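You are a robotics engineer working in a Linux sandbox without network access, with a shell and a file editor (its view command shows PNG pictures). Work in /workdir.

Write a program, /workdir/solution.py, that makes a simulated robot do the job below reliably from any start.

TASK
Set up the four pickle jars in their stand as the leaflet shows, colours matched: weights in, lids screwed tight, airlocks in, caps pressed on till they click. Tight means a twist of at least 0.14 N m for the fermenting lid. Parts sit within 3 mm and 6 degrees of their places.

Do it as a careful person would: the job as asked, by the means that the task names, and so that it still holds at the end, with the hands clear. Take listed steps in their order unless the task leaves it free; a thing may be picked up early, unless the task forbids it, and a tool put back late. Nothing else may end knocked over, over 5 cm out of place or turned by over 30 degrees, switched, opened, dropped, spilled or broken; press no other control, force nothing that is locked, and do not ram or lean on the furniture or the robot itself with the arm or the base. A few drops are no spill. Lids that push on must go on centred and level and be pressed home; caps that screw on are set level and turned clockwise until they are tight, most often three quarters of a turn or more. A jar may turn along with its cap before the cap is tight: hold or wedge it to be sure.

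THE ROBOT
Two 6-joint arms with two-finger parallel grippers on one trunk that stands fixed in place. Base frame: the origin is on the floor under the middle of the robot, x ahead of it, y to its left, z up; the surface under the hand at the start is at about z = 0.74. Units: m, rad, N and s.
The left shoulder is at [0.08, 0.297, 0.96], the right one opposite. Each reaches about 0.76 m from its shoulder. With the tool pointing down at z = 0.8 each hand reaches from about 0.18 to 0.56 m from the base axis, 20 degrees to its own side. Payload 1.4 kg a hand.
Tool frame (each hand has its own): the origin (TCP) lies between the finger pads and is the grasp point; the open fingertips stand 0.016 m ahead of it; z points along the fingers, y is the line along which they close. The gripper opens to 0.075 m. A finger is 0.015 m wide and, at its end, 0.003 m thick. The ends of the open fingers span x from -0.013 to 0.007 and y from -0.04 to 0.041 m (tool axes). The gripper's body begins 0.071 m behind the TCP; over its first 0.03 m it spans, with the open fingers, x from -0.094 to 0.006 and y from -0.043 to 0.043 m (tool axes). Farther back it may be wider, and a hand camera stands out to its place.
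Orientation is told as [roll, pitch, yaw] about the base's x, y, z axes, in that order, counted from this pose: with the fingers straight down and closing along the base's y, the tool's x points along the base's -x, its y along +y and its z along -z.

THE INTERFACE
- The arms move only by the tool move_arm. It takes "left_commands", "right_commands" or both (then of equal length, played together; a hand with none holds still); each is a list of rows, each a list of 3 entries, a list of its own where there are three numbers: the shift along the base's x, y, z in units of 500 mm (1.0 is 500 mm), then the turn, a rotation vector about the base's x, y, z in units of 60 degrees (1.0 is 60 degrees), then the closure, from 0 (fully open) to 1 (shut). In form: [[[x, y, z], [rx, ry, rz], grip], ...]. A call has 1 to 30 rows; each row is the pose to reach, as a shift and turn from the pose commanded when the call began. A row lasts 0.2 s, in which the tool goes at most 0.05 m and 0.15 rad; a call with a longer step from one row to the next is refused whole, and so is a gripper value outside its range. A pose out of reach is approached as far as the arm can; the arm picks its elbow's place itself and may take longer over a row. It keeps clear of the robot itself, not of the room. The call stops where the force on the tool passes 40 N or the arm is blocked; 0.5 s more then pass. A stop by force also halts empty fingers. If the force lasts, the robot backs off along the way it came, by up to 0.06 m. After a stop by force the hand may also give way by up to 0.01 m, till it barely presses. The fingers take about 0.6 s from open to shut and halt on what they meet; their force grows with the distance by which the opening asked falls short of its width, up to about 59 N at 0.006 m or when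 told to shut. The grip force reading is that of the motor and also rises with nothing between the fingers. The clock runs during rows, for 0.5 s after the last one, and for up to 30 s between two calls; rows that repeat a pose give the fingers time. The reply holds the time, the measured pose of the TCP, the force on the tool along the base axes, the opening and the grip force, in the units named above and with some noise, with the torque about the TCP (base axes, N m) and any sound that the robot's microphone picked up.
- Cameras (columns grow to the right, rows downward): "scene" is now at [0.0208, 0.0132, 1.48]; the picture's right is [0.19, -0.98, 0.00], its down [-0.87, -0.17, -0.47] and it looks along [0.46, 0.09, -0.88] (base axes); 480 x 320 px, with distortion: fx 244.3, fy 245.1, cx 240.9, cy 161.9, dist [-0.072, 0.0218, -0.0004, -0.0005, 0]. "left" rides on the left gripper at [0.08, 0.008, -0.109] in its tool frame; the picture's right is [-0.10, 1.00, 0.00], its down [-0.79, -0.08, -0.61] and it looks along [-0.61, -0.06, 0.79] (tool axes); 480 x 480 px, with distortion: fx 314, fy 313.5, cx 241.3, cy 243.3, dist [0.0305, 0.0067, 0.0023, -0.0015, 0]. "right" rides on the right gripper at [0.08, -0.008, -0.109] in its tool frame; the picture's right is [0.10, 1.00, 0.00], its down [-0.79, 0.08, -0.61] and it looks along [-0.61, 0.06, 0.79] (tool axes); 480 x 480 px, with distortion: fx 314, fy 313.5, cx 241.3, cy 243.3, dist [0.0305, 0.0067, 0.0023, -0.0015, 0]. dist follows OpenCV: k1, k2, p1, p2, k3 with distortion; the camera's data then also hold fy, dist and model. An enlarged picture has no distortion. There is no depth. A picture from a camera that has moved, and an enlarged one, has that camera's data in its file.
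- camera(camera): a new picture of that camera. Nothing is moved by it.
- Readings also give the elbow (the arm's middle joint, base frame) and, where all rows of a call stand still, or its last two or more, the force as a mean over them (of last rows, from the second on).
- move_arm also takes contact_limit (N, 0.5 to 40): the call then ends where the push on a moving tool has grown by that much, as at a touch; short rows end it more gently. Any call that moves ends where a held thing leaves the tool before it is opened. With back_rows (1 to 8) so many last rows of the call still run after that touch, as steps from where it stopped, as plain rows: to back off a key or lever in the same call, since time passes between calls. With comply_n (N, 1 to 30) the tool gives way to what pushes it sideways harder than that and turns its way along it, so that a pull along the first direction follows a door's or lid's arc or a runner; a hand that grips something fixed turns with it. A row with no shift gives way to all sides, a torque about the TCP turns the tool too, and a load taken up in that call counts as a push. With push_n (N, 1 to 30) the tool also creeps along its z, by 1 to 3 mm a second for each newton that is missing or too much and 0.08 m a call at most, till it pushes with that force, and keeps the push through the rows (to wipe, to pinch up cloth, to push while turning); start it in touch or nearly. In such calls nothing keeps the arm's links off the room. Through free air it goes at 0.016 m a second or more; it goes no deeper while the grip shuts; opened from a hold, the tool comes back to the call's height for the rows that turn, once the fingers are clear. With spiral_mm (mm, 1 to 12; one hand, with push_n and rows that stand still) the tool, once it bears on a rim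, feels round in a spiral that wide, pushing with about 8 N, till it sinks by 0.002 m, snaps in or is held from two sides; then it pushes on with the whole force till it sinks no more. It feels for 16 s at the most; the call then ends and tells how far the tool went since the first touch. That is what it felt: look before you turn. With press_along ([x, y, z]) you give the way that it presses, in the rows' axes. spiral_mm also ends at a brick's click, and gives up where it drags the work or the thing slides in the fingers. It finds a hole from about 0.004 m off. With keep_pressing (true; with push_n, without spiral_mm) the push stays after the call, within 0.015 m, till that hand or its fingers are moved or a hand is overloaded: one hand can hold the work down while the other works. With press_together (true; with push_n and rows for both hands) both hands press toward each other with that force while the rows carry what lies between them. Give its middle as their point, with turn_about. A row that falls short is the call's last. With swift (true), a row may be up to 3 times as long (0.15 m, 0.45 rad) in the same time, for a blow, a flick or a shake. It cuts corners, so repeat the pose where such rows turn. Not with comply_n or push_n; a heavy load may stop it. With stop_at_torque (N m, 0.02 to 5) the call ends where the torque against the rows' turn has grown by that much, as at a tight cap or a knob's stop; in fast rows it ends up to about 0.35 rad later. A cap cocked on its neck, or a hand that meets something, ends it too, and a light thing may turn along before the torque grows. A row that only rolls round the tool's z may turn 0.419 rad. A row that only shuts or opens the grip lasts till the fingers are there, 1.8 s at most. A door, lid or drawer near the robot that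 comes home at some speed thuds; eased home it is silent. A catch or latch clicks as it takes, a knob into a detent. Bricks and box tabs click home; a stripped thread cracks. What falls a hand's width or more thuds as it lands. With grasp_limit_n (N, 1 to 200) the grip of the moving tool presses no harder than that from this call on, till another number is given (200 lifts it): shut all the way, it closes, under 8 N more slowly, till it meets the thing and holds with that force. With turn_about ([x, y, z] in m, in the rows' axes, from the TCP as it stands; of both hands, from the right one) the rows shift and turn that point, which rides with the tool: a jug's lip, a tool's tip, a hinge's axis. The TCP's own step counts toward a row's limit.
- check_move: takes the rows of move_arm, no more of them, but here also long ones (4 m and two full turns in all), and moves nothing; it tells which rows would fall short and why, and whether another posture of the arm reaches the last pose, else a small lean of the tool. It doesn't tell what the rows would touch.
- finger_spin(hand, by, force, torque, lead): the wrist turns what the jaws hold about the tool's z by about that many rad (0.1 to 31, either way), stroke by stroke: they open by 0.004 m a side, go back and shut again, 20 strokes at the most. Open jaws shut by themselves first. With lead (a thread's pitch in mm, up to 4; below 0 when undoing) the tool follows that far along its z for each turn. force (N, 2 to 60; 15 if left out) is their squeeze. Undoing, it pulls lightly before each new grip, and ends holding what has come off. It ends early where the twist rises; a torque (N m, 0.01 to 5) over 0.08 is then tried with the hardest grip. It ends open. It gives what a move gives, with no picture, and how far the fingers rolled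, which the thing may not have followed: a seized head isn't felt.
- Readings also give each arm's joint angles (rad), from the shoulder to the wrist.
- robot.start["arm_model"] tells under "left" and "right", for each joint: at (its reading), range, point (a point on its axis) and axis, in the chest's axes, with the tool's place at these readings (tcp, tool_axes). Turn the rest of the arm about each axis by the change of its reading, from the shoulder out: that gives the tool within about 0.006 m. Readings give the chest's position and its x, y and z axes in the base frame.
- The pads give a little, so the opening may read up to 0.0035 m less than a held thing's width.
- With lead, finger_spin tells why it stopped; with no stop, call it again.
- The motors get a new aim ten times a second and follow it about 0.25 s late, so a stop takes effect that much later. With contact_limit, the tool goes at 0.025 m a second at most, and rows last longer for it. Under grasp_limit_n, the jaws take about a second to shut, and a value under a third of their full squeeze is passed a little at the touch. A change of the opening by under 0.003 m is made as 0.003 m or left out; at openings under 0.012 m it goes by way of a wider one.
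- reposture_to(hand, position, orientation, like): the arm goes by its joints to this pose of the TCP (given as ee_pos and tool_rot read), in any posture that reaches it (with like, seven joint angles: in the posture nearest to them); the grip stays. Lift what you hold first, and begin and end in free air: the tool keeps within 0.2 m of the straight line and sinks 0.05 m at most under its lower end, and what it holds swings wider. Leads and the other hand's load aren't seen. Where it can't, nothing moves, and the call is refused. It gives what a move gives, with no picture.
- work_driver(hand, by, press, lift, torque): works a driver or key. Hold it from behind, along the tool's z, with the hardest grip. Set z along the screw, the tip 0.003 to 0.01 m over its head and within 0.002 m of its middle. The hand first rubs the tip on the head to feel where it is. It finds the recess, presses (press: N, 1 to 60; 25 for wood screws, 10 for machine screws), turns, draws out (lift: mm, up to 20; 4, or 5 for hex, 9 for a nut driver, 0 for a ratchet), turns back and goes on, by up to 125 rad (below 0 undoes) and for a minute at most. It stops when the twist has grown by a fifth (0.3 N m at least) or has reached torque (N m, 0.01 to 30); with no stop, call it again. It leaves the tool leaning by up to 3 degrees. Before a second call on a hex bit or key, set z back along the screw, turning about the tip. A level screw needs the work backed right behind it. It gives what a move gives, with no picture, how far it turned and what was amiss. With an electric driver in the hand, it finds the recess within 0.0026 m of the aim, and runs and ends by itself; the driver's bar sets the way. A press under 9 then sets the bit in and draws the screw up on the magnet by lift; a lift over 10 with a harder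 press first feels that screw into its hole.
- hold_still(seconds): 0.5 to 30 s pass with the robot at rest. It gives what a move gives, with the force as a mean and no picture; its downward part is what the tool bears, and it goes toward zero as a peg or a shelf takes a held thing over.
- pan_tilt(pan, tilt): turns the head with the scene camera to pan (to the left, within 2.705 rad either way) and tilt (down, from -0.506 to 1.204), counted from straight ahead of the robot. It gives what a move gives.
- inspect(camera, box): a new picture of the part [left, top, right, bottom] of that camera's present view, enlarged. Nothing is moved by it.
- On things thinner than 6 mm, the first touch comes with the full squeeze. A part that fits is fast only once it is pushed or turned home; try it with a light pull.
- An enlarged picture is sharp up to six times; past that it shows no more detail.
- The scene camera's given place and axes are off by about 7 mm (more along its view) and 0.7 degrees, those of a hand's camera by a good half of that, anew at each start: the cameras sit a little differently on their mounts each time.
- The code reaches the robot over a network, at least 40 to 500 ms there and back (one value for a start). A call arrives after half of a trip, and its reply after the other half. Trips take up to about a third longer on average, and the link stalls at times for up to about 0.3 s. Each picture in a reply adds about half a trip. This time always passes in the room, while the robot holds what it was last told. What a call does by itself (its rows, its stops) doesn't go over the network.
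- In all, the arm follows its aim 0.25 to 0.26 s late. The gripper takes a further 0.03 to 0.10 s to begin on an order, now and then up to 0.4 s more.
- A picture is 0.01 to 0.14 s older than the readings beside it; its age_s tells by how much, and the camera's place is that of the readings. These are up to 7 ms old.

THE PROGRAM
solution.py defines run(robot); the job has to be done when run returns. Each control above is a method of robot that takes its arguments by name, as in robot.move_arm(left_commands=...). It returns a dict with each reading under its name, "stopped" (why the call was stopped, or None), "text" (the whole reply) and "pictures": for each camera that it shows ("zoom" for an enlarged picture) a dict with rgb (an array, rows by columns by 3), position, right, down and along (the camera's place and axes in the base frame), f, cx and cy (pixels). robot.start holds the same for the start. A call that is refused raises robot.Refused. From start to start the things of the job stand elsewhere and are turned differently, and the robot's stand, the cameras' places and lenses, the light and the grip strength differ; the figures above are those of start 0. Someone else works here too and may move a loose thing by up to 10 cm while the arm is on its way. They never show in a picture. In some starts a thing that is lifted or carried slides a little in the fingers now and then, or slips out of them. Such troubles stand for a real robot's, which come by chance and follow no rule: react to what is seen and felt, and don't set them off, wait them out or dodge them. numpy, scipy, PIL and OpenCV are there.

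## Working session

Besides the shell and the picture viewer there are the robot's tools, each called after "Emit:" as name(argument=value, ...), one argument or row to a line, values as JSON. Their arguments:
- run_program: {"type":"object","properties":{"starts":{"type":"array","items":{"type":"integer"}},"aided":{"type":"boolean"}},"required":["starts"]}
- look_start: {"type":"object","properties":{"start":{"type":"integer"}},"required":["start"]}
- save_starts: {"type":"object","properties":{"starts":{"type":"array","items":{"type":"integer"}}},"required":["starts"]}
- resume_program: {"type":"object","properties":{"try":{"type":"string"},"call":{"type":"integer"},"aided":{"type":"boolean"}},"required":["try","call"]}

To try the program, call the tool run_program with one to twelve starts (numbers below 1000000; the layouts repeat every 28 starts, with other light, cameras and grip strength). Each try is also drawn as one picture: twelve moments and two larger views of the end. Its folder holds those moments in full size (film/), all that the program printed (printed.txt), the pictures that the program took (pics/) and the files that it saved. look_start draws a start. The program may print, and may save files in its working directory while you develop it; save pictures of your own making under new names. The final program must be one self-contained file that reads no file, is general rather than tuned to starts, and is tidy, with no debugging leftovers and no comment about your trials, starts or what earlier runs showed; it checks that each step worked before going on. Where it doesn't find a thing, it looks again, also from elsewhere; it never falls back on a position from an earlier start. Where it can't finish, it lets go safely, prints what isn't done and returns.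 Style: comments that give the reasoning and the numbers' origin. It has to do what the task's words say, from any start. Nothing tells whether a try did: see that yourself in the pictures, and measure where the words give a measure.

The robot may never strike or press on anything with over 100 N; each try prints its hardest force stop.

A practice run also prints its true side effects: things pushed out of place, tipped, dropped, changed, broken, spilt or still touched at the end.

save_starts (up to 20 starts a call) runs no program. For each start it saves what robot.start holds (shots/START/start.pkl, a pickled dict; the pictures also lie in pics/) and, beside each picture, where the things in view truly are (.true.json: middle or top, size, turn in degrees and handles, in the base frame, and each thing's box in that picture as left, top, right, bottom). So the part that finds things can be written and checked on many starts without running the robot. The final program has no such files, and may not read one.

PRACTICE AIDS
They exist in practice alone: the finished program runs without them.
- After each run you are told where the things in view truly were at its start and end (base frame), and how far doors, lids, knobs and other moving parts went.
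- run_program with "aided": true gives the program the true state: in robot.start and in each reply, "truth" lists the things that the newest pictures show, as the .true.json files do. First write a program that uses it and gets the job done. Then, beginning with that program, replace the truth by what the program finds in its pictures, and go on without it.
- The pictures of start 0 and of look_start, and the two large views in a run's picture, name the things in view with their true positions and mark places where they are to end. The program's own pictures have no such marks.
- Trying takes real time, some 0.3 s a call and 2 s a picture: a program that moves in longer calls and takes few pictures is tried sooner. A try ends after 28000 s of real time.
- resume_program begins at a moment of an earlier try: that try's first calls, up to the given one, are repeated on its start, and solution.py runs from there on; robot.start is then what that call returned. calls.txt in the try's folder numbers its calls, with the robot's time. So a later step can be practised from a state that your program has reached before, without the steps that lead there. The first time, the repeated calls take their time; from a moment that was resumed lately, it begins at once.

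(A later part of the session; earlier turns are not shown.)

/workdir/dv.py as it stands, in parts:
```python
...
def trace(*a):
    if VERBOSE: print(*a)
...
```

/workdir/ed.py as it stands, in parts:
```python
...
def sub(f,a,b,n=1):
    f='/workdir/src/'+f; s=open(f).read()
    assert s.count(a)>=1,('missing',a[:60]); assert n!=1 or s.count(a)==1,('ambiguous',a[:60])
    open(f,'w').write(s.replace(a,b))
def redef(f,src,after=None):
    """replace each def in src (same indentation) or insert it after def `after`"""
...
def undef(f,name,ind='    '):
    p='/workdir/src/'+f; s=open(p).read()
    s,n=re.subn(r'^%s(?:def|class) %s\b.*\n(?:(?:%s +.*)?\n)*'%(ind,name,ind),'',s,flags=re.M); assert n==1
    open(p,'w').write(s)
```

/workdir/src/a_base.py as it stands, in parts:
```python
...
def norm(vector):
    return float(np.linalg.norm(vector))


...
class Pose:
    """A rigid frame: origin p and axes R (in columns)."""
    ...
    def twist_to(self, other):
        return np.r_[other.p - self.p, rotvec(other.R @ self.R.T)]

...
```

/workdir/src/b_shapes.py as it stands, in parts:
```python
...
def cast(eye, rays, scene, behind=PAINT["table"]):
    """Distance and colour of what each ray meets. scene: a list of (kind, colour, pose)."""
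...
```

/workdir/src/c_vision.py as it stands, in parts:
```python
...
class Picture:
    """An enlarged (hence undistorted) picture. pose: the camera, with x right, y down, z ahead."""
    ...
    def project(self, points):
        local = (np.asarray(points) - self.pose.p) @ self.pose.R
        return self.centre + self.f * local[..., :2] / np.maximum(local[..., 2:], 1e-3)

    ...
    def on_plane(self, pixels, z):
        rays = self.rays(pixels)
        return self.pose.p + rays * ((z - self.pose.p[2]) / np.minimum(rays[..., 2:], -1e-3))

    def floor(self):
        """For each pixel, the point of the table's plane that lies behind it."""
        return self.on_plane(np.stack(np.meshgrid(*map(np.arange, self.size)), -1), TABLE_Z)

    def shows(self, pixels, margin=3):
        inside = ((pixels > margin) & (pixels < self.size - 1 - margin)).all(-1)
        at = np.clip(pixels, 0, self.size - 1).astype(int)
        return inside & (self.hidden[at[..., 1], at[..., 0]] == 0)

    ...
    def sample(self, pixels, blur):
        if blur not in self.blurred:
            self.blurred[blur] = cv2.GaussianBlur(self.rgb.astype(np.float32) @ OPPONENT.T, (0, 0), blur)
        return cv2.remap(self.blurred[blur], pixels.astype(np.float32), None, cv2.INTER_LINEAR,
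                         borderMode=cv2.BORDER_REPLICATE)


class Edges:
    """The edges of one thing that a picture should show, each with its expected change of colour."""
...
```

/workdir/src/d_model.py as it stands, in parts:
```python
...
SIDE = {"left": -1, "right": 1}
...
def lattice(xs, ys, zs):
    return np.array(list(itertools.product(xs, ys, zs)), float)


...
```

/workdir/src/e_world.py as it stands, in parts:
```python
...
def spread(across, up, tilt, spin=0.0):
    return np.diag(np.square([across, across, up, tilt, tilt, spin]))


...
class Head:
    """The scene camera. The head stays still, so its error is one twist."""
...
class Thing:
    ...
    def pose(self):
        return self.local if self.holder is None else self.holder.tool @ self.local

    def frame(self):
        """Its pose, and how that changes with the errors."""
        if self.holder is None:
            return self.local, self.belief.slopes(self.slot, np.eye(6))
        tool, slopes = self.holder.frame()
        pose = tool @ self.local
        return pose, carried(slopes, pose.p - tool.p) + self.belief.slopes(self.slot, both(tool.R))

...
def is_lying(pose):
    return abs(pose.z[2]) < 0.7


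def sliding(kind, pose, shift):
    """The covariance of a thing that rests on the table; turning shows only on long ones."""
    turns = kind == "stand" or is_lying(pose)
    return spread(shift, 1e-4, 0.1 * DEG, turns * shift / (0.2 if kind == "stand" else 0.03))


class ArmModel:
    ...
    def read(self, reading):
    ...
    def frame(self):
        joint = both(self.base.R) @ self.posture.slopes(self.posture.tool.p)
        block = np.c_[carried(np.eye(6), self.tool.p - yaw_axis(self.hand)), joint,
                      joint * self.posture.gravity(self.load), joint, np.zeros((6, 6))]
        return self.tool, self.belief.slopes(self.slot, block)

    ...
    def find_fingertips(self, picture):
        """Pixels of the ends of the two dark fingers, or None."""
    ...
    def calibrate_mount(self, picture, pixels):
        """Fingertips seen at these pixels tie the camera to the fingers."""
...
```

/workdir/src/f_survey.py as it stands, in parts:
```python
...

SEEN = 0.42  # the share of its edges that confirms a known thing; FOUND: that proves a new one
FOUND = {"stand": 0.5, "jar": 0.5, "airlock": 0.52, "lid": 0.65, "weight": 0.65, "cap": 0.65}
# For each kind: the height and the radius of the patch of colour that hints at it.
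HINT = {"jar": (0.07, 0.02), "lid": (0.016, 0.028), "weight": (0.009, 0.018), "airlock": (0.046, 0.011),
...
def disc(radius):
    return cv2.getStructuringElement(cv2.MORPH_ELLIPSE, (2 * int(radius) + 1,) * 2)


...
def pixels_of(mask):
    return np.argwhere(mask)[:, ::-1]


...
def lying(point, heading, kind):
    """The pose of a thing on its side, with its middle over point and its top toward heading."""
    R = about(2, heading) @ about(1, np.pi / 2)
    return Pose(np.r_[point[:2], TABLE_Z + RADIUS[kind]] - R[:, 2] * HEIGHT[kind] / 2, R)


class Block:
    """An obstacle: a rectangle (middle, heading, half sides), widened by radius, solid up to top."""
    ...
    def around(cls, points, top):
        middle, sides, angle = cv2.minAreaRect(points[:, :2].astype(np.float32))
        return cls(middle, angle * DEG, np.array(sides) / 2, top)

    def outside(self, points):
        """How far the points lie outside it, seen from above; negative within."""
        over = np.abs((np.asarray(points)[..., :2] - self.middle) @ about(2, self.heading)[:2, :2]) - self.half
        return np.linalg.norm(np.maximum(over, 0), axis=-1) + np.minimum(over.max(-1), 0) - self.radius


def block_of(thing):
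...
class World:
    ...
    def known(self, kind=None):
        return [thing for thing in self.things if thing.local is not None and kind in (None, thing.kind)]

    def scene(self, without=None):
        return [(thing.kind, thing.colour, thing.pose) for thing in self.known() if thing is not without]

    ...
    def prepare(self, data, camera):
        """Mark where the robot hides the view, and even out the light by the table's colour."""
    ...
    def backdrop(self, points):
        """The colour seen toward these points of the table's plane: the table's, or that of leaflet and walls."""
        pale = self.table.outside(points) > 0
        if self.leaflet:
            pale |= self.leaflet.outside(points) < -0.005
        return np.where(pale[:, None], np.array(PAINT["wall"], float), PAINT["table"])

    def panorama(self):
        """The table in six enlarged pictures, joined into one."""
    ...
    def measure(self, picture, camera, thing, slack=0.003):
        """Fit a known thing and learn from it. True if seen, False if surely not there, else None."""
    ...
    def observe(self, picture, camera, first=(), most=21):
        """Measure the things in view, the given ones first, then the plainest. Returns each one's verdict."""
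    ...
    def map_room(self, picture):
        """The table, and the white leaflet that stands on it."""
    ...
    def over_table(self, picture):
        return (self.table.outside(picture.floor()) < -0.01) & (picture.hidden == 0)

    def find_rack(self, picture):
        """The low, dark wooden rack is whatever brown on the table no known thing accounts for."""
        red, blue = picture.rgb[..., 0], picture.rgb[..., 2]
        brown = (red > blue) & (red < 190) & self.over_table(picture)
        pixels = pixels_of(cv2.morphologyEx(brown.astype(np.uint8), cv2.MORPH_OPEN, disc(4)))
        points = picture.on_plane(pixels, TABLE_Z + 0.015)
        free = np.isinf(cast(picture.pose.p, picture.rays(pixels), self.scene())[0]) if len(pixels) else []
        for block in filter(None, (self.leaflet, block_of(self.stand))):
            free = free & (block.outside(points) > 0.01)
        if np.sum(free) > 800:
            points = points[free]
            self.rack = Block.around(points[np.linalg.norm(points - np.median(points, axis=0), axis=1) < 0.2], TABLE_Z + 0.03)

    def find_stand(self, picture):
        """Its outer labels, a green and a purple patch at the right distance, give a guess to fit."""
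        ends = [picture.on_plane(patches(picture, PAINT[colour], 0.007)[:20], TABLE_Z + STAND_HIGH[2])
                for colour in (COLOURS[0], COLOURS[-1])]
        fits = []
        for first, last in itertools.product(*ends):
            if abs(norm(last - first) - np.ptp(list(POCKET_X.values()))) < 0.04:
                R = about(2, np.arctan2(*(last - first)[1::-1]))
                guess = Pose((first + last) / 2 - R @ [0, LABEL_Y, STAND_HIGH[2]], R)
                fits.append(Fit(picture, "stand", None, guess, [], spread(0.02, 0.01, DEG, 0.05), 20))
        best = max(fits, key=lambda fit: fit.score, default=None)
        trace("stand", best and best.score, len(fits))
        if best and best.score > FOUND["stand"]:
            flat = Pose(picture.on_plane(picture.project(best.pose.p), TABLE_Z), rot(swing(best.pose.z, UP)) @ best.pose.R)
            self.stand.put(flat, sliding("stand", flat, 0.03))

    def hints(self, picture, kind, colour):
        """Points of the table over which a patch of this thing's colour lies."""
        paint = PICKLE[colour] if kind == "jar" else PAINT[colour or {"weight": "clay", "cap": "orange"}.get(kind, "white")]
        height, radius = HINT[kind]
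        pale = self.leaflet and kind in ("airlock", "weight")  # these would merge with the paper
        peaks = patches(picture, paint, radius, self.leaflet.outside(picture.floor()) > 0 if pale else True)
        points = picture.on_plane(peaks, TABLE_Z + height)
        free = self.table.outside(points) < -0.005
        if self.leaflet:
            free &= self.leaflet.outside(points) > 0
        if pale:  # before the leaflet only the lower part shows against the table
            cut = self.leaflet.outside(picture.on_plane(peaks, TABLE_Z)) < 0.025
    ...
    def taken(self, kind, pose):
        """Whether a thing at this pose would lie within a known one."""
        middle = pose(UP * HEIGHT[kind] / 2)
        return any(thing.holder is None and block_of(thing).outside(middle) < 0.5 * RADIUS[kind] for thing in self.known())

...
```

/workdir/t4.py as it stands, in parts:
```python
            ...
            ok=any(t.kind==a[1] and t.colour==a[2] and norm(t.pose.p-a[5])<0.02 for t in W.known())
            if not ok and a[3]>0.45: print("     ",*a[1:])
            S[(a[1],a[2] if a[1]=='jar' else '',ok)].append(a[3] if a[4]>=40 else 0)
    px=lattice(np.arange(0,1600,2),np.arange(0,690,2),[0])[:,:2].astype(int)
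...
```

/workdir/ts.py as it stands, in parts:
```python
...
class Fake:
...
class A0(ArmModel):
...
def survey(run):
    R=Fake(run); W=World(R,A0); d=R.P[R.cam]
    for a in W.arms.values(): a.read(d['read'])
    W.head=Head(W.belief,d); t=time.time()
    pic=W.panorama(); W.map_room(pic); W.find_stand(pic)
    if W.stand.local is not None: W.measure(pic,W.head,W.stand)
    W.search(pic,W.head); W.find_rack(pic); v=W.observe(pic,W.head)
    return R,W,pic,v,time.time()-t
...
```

```bash
cd /workdir; python3 - <<'E'
from ed import *
redef('f_survey.py','''
def envelope(kind, margin=0.0):
    """Points round a thing's foot and top, in its own frame."""
    return np.array([[(RADIUS[kind] + margin) * np.cos(a), (RADIUS[kind] + margin) * np.sin(a), z]
                     for a in np.arange(8) * np.pi / 4 for z in (-margin, HEIGHT[kind] + margin)])


def resting(picture, kind, pose):
    """The pose on the table that looks the same in this picture."""
    pixel = picture.project(pose(UP * HEIGHT[kind] / 2))
    if is_lying(pose):
        return lying(picture.on_plane(pixel, TABLE_Z + RADIUS[kind]), np.arctan2(*pose.z[1::-1]), kind)
    return Pose(picture.on_plane(pixel, TABLE_Z + HEIGHT[kind] / 2) - UP * HEIGHT[kind] / 2)


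def agreement(picture, kind, colour, pose, others):
    """From 0 to 1: how well the colours within a thing's outline are those expected."""
    corners = picture.project(pose(envelope(kind)))
    pixels = lattice(*np.linspace(corners.min(0), corners.max(0), 24).T, [0])[:, :2]
    pixels = pixels[picture.shows(pixels)]
    if len(pixels) < 40:
        return 0.0
    rays, behind = picture.rays(pixels), picture.backdrop(picture.on_plane(pixels, TABLE_Z))
    expected = cast(picture.pose.p, rays, [(kind, colour, pose)] + others, behind)[1]
    own = np.abs(expected - cast(picture.pose.p, rays, others, behind)[1]).sum(1) > 1
    off = (picture.sample(pixels[:, None], 0.8)[:, 0] - expected @ OPPONENT.T)[own] / (45, 25, 35)
    return float(np.exp(-0.5 * np.square(off).sum(1)).mean()) if own.any() else 0.0
''',after='lying')
redef('f_survey.py','''
    def find_rack(self, picture):
        """The low, dark wooden rack is whatever brown on the table no known thing accounts for."""
        red, blue = picture.rgb[..., 0], picture.rgb[..., 2]
        brown = ((red > blue) & (red < 190) & self.over_table(picture)).astype(np.uint8)
        for thing in self.known()[1:]:
            cv2.fillConvexPoly(brown, cv2.convexHull(picture.project(thing.pose(envelope(thing.kind, 0.005))).astype(np.int32)), 0)
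        for block in filter(None, (self.leaflet, block_of(self.stand))):
            brown[block.outside(picture.floor()) < 0.03] = 0
        count, labels, stats, middles = cv2.connectedComponentsWithStats(cv2.morphologyEx(brown, cv2.MORPH_OPEN, disc(4)))
        areas = stats[:, cv2.CC_STAT_AREA] * (np.arange(count) > 0)
        if areas.max() > 600:
            pieces = np.flatnonzero((areas > 250) & (np.abs(middles - middles[np.argmax(areas)]) < (190, 40)).all(1))
            self.rack = Block.around(picture.on_plane(pixels_of(np.isin(labels, pieces)), TABLE_Z + 0.015), TABLE_Z + 0.028)
            length = np.argmax(self.rack.half)  # it is 0.23 m long; either end may be the hidden one
            self.rack.half[length] = max(self.rack.half[length], 0.23 - self.rack.half[length])

    def try_hint(self, picture, kind, colour, point):
        """Poses at which a thing near this point fits the picture, upright or on its side."""
        reach = picture.f / norm(point - picture.pose.p)
        guess = Pose(np.r_[point[:2], TABLE_Z])
        fits = [Fit(picture, kind, colour, guess, self.scene(), spread(0.015, 0.003, DEG), 0.018 * reach)]
        if fits[0].score < 0.8 and kind in ("airlock", "jar"):
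            point = picture.on_plane(picture.project(point), TABLE_Z + RADIUS[kind])
            guesses = [lying(point, heading, kind) for heading in np.arange(0, 360, 15) * DEG]
            edges = [Edges(picture, kind, colour, guess, [], 24) for guess in guesses]
            scores = np.array([each.search(0.028 * reach)[1] if len(each) > 12 else 0 for each in edges])
            fits += [Fit(picture, kind, colour, guesses[i], self.scene(), spread(0.015, 0.003, DEG, 0.2), 0.028 * reach)
                     for i in np.argsort(-scores)[:2] if scores[i] > 0.35]
        poses = [resting(picture, kind, fit.pose) for fit in fits if fit.score > SEEN and fit.count >= 40]
        return [pose for pose in poses if self.table.outside(pose.p) < 0 and not self.taken(kind, pose)]

    def vote(self, pictures, kind, colour, pose):
        """How well edges and colours bear a pose out, over all pictures that show it."""
        total, weights = 0.0, 0.1
        for picture in pictures:
            radius = 0.005 * picture.f / norm(pose.p - picture.pose.p)
            fit = Fit(picture, kind, colour, pose, self.scene(), spread(0.002, 0.001, 0.5 * DEG), radius)
            weight = min(1.0, fit.count / 100)
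            if weight:
                total += weight * np.sqrt(fit.score * agreement(picture, kind, colour, fit.pose, self.scene()))
                weights += weight
        return total / weights - 0.05 * is_lying(pose)

    def search(self, pictures):
        """Try the missing things at their hints. Plain ones go first, so that they can't pass for others."""
        for kinds, least in ((("lid", "cap", "weight"), 0.7), (("jar", "airlock", "lid", "cap", "weight"), FOUND)):
            for kind, colour in dict.fromkeys((t.kind, t.colour) for kind in kinds for t in self.things if t.kind == kind):
                vacant = [t for t in self.things if (t.kind, t.colour) == (kind, colour) and t.local is None]
                poses = [pose for picture in pictures if vacant for point in self.hints(picture, kind, colour)[:16]
                         if not self.taken(kind, Pose(point)) for pose in self.try_hint(picture, kind, colour, point)]
                votes = [self.vote(pictures, kind, colour, pose) for pose in poses]
                for i in np.argsort(votes)[::-1]:
                    trace("  cand", kind, colour, round(votes[i], 2), least, poses[i].p, is_lying(poses[i]), len(vacant))
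                    if vacant and votes[i] > least and not self.taken(kind, poses[i]):
                        vacant.pop().put(poses[i], sliding(kind, poses[i], 0.004))
''')
sub('f_survey.py','''SEEN = 0.42  # the share of its edges that confirms a known thing; FOUND: that proves a new one
FOUND = {"stand": 0.5, "jar": 0.5, "airlock": 0.52, "lid": 0.65, "weight": 0.65, "cap": 0.65}
''','''SEEN = 0.42  # the share of its edges that confirms a known thing
FOUND = 0.48  # the vote that proves a new one
''')
sub('f_survey.py','FOUND["stand"]','FOUND')
E
sed -i 's/W.search(pic,W.head)/W.search([pic])/' ts.py; sed -i 's/a\[3\] if a\[4\]>=40 else 0/a[3]/; s/a\[3\]>0.45/a[3]>0.42/' t4.py
python3 t4.py | grep -v '^([0-9]'
```

```text
009_start2 4.1 missing [] unconf [] lying [] [0.1187 0.0277] [0.105  0.2286]
      weight None 0.44 0.7 [0.7324 0.4756 0.74  ] False 0
      airlock None 0.59 0.48 [0.7605 0.3461 0.755 ] True 0
      airlock None 0.56 0.48 [0.8418 0.3934 0.755 ] True 0
      airlock None 0.53 0.48 [0.6302 0.004  0.755 ] True 0
      airlock None 0.51 0.48 [0.63   0.0093 0.755 ] True 0
      airlock None 0.51 0.48 [0.3976 0.2808 0.755 ] True 0
      airlock None 0.49 0.48 [0.5043 0.2316 0.755 ] True 0
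      airlock None 0.46 0.48 [ 0.9432 -0.1898  0.755 ] True 0
      airlock None 0.43 0.48 [ 0.9485 -0.163   0.755 ] True 0
009_start3 6.6 missing [] unconf [] lying [] [0.1162 0.0226] [0.105  0.1998]
      cap None 0.51 0.7 [ 0.5953 -0.1609  0.74  ] False 1
      jar yellow 0.5 0.48 [0.1817 0.0508 0.74  ] False 0
      airlock None 0.51 0.48 [ 0.5315 -0.0523  0.755 ] True 0
      airlock None 0.51 0.48 [ 0.5313 -0.0517  0.755 ] True 0
      airlock None 0.51 0.48 [ 0.5324 -0.0523  0.755 ] True 0
      airlock None 0.51 0.48 [ 0.5308 -0.0517  0.755 ] True 0
      airlock None 0.47 0.48 [0.5524 0.1931 0.755 ] True 0
      airlock None 0.46 0.48 [0.5523 0.1937 0.755 ] True 0
      airlock None 0.45 0.48 [0.2786 0.1185 0.755 ] True 0
      airlock None 0.45 0.48 [0.2801 0.1165 0.755 ] True 0
      airlock None 0.44 0.48 [0.262  0.2383 0.755 ] True 0
      airlock None 0.43 0.48 [0.2565 0.2417 0.755 ] True 0
      airlock None 0.43 0.48 [ 0.4461 -0.3364  0.755 ] True 0
009_start14 4.8 missing [] unconf [] lying [] [0.0295 0.1235] [0.105  0.2235]
      cap None 0.43 0.7 [ 0.7215 -0.3737  0.74  ] False 2
      airlock None 0.58 0.48 [0.7044 0.223  0.755 ] True 0
      airlock None 0.57 0.48 [0.6741 0.2201 0.755 ] True 0
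      airlock None 0.56 0.48 [0.8163 0.3151 0.755 ] True 0
      airlock None 0.56 0.48 [0.8821 0.3356 0.755 ] True 0
      airlock None 0.52 0.48 [0.5233 0.1708 0.755 ] True 0
      airlock None 0.45 0.48 [ 0.3892 -0.4604  0.755 ] True 0
009_start17 5.6 missing [] unconf [] lying [] [0.0278 0.1158] [0.105  0.2231]
      airlock None 0.57 0.48 [0.8166 0.3121 0.755 ] True 0
      airlock None 0.56 0.48 [0.8174 0.3123 0.755 ] True 0
      airlock None 0.51 0.48 [0.7769 0.4264 0.755 ] True 0
      airlock None 0.48 0.48 [0.4688 0.2342 0.755 ] True 0
      airlock None 0.48 0.48 [0.4988 0.3008 0.755 ] True 0
      airlock None 0.44 0.48 [0.5794 0.3562 0.755 ] True 0
009_start21 6.5 missing [] unconf [] lying ['airlock'] [0.1188 0.0288] [0.105  0.2047]
      cap None 0.45 0.7 [ 0.5042 -0.5319  0.74  ] False 0
      weight None 0.48 0.7 [ 0.3732 -0.2736  0.74  ] False 2
      airlock None 0.55 0.48 [0.6907 0.441  0.755 ] True 0
      airlock None 0.54 0.48 [0.751 0.475 0.755] True 0
      airlock None 0.49 0.48 [0.6162 0.3275 0.74  ] False 0
      airlock None 0.47 0.48 [0.2444 0.0627 0.755 ] True 0
      airlock None 0.47 0.48 [0.2422 0.0675 0.755 ] True 0
      airlock None 0.47 0.48 [0.6155 0.1102 0.755 ] True 0
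      airlock None 0.46 0.48 [0.5496 0.4355 0.755 ] True 0
      airlock None 0.45 0.48 [0.4785 0.3747 0.755 ] True 0
009_start23 5.4 missing [] unconf [] lying ['airlock'] [0.0295 0.1171] [0.105  0.2246]
      airlock None 0.56 0.48 [0.614  0.2341 0.755 ] True 0
      airlock None 0.55 0.48 [0.5494 0.1837 0.755 ] True 0
      airlock None 0.51 0.48 [0.5664 0.2037 0.74  ] False 0
      airlock None 0.49 0.48 [0.3357 0.1795 0.755 ] True 0
      airlock None 0.43 0.48 [0.4467 0.2796 0.755 ] True 0
      airlock None 0.43 0.48 [0.4504 0.2801 0.755 ] True 0
('airlock', '', False) [0.59 0.58 0.57 0.57 0.56 0.56]
('airlock', '', True) [0.41 0.41 0.44 0.45 0.46 0.47]
('cap', '', False) [0.51 0.45 0.43 0.38]
('cap', '', True) [0.56 0.56 0.57 0.57 0.6  0.6 ]
('jar', 'green', False) [0.31 0.31 0.31 0.29 0.29 0.23]
('jar', 'green', True) [0.55 0.6  0.62 0.63 0.66 0.68]
('jar', 'purple', True) [0.54 0.54 0.56 0.66 0.68 0.69]
('jar', 'red', False) [0.31 0.29 0.25 0.23 0.23 0.22]
('jar', 'red', True) [0.58 0.59 0.6  0.61 0.61 0.62]
('jar', 'yellow', False) [0.5  0.33 0.32 0.32 0.3  0.24]
('jar', 'yellow', True) [0.63 0.64 0.64 0.65 0.66 0.67]
('lid', '', False) [0.38 0.38 0.38 0.37 0.3  0.3 ]
('lid', '', True) [0.61 0.61 0.65 0.65 0.66 0.66]
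('weight', '', False) [0.48 0.44 0.42 0.39 0.36 0.3 ]
('weight', '', True) [0.6  0.6  0.64 0.64 0.67 0.67]
```

```bash
cd /workdir; python3 - <<'E'
from ed import *
sub('f_survey.py','(("lid", "cap", "weight"), 0.7)','(("lid", "cap", "weight"), FOUND + 0.08)')
E
cat > t5.py <<'E'
from ts import *
for run in sys.argv[2:]:
    R=Fake(run); W=World(R,A0); d=R.P[R.cam]
    for a in W.arms.values(): a.read(d['read'])
    W.head=Head(W.belief,d)
    pic=W.panorama(); W.map_room(pic); W.find_stand(pic); W.measure(pic,W.head,W.stand); W.search([pic]); W.observe(pic,W.head)
    print(run,[str(t) for t in W.things if t.local is None])
    tips={h:[] for h in SIDE}; t0=time.time(); E={h:[] for h in SIDE}
    for i,d in R.P.items():
        h=d['cam']
        if h=='scene' or d['kind']!='inspect': continue
        a=W.arms[h]; rd=dict(d['read'])
        if sys.argv[1]=='told':
            if not hasattr(a,'m0'): a.m0=a.mount
            t=Picture(d).told@a.m0.inv(); rd[h+'_ee_pos']=t.p; rd[h+'_tool_rot']=Rotation.from_matrix(t.R@TOOL_DOWN).as_euler('xyz')
        a.read(rd); before=a.tool
        p=W.prepare(d,a); v=W.observe(p,a,most=8)
        e=before.twist_to(a.tool)*([1e3]*3+[57.3]*3); E[h].append(e)
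        f=a.find_fingertips(p)
        if f is not None: tips[h].append(f)
        if len(E[h])==5: m=a.mount; a.calibrate_mount(p,np.median(tips[h],0)); print('  tips',len(tips[h]),np.std(tips[h],0).ravel().round(1),'mount change',m.twist_to(a.mount)*([1e3]*3+[57.3]*3))
        if len(E[h])<4: print('  ',h,i,''.join({True:'+',False:'-',None:'?'}[x] for x in v.values()),e.round(1))
    for h in SIDE: print('  ',h,'rms later',np.sqrt(np.mean(np.square(E[h][6:]),0)).round(2))
    print('  time',time.time()-t0)
E
python3 t5.py read 007_start0 007_start9 007_start23; python3 t5.py told 007_start0 007_start9 007_start23 | grep rms
```

```text
007_start0 []
   right 22 ++++++++ [10.4 13.1  8.2  2.6 -3.4 -0.5]
   right 25 ++++++?? [ 2.8 16.9  2.5 -0.2  0.4  0.4]
   right 27 +++++++ [-3.3 -0.7 -1.9  0.   0.2  0.1]
  tips 5 [0.1 0.1 0.3 0.3] mount change [ 0.4648  0.8334  2.3506 -0.0203  0.0057  0.0561]
   left 57 ++++++?+ [15.6 17.3  3.3  3.3  2.7  1.4]
   left 60 +++++ [-8.1 -5.8  0.9 -0.9  0.1 -0.3]
   left 62 +++++++? [ 4.5  5.  -0.4 -0.2  0.2 -0.1]
  tips 5 [ 9.5  2.9 12.4  6.5] mount change [-0.9716 -1.0105 -1.1047  0.0509  0.0152 -0.3798]
   left rms later [0.74 0.7  0.45 0.07 0.11 0.14]
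   right rms later [0.54 0.75 0.49 0.07 0.05 0.16]
  time 2.4669604301452637
007_start9 []
   right 22 ++++++++ [ -7.5 -20.6  -4.5  -2.6   3.4  -1.4]
   right 25 ++++++? [ 1.8 -3.   2.4  0.4  0.   0.2]
   right 27 ++?+ [-0.4  1.2 -4.   0.   0.1  0.1]
  tips 5 [6.4 1.7 7.6 5.4] mount change [-1.1683 -0.8874  1.9762  0.0061  0.0175 -0.1699]
   left 57 ++++++? [-5.9 -9.8  1.6  1.4  1.6 -2.9]
   left 60 ++++++++ [-4.4 -3.1 -0.9 -0.1  0.6 -0.2]
   left 62 +++++++? [ 4.4 -3.1 -2.2 -0.1  0.1  0. ]
  tips 5 [ 0.7  2.6 12.3  3.5] mount change [ 0.4088 -0.6241  2.2094  0.0274 -0.0105 -0.1053]
   left rms later [0.58 0.86 0.25 0.12 0.1  0.13]
   right rms later [0.77 0.94 0.6  0.16 0.1  0.13]
  time 2.277057647705078
007_start23 []
   right 21 +++++++ [ 1.7 -4.5 -6.9 -0.8  1.8  0. ]
   right 24 +++++?+? [ 3.2 -2.2  0.3 -0.  -0.4 -0.2]
   right 26 ++++++++ [-0.4  0.3 -0.1 -0.   0.1  0.2]
  tips 5 [ 4.3 10.   8.4 10.5] mount change [ 0.1191  1.8134  2.423  -0.1424  0.0251 -0.0628]
   left 56 ++++++ [ 4.3 -4.3 -2.4 -2.3  0.8 -0.8]
   left 59 +++++?+? [-0.9 -3.5  0.6 -0.4  0.  -0.5]
   left 61 ++++++?+ [-2.5  0.9  0.2 -0.2 -0.  -0.1]
  tips 5 [0.2 0.1 4.9 4.9] mount change [ 1.6564  0.5905  1.6873 -0.0363  0.0727 -0.0813]
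   left rms later [0.42 0.51 0.42 0.06 0.06 0.08]
   right rms later [0.47 0.58 0.31 0.07 0.09 0.13]
  time 2.4095160961151123
   left rms later [0.79 0.6  0.41 0.06 0.12 0.13]
   right rms later [0.66 0.72 0.51 0.07 0.09 0.16]
   left rms later [0.46 0.91 0.19 0.1  0.1  0.14]
   right rms later [0.83 1.05 0.55 0.15 0.13 0.14]
   left rms later [0.26 0.55 0.44 0.06 0.04 0.08]
   right rms later [0.5  0.65 0.23 0.07 0.1  0.12]
```

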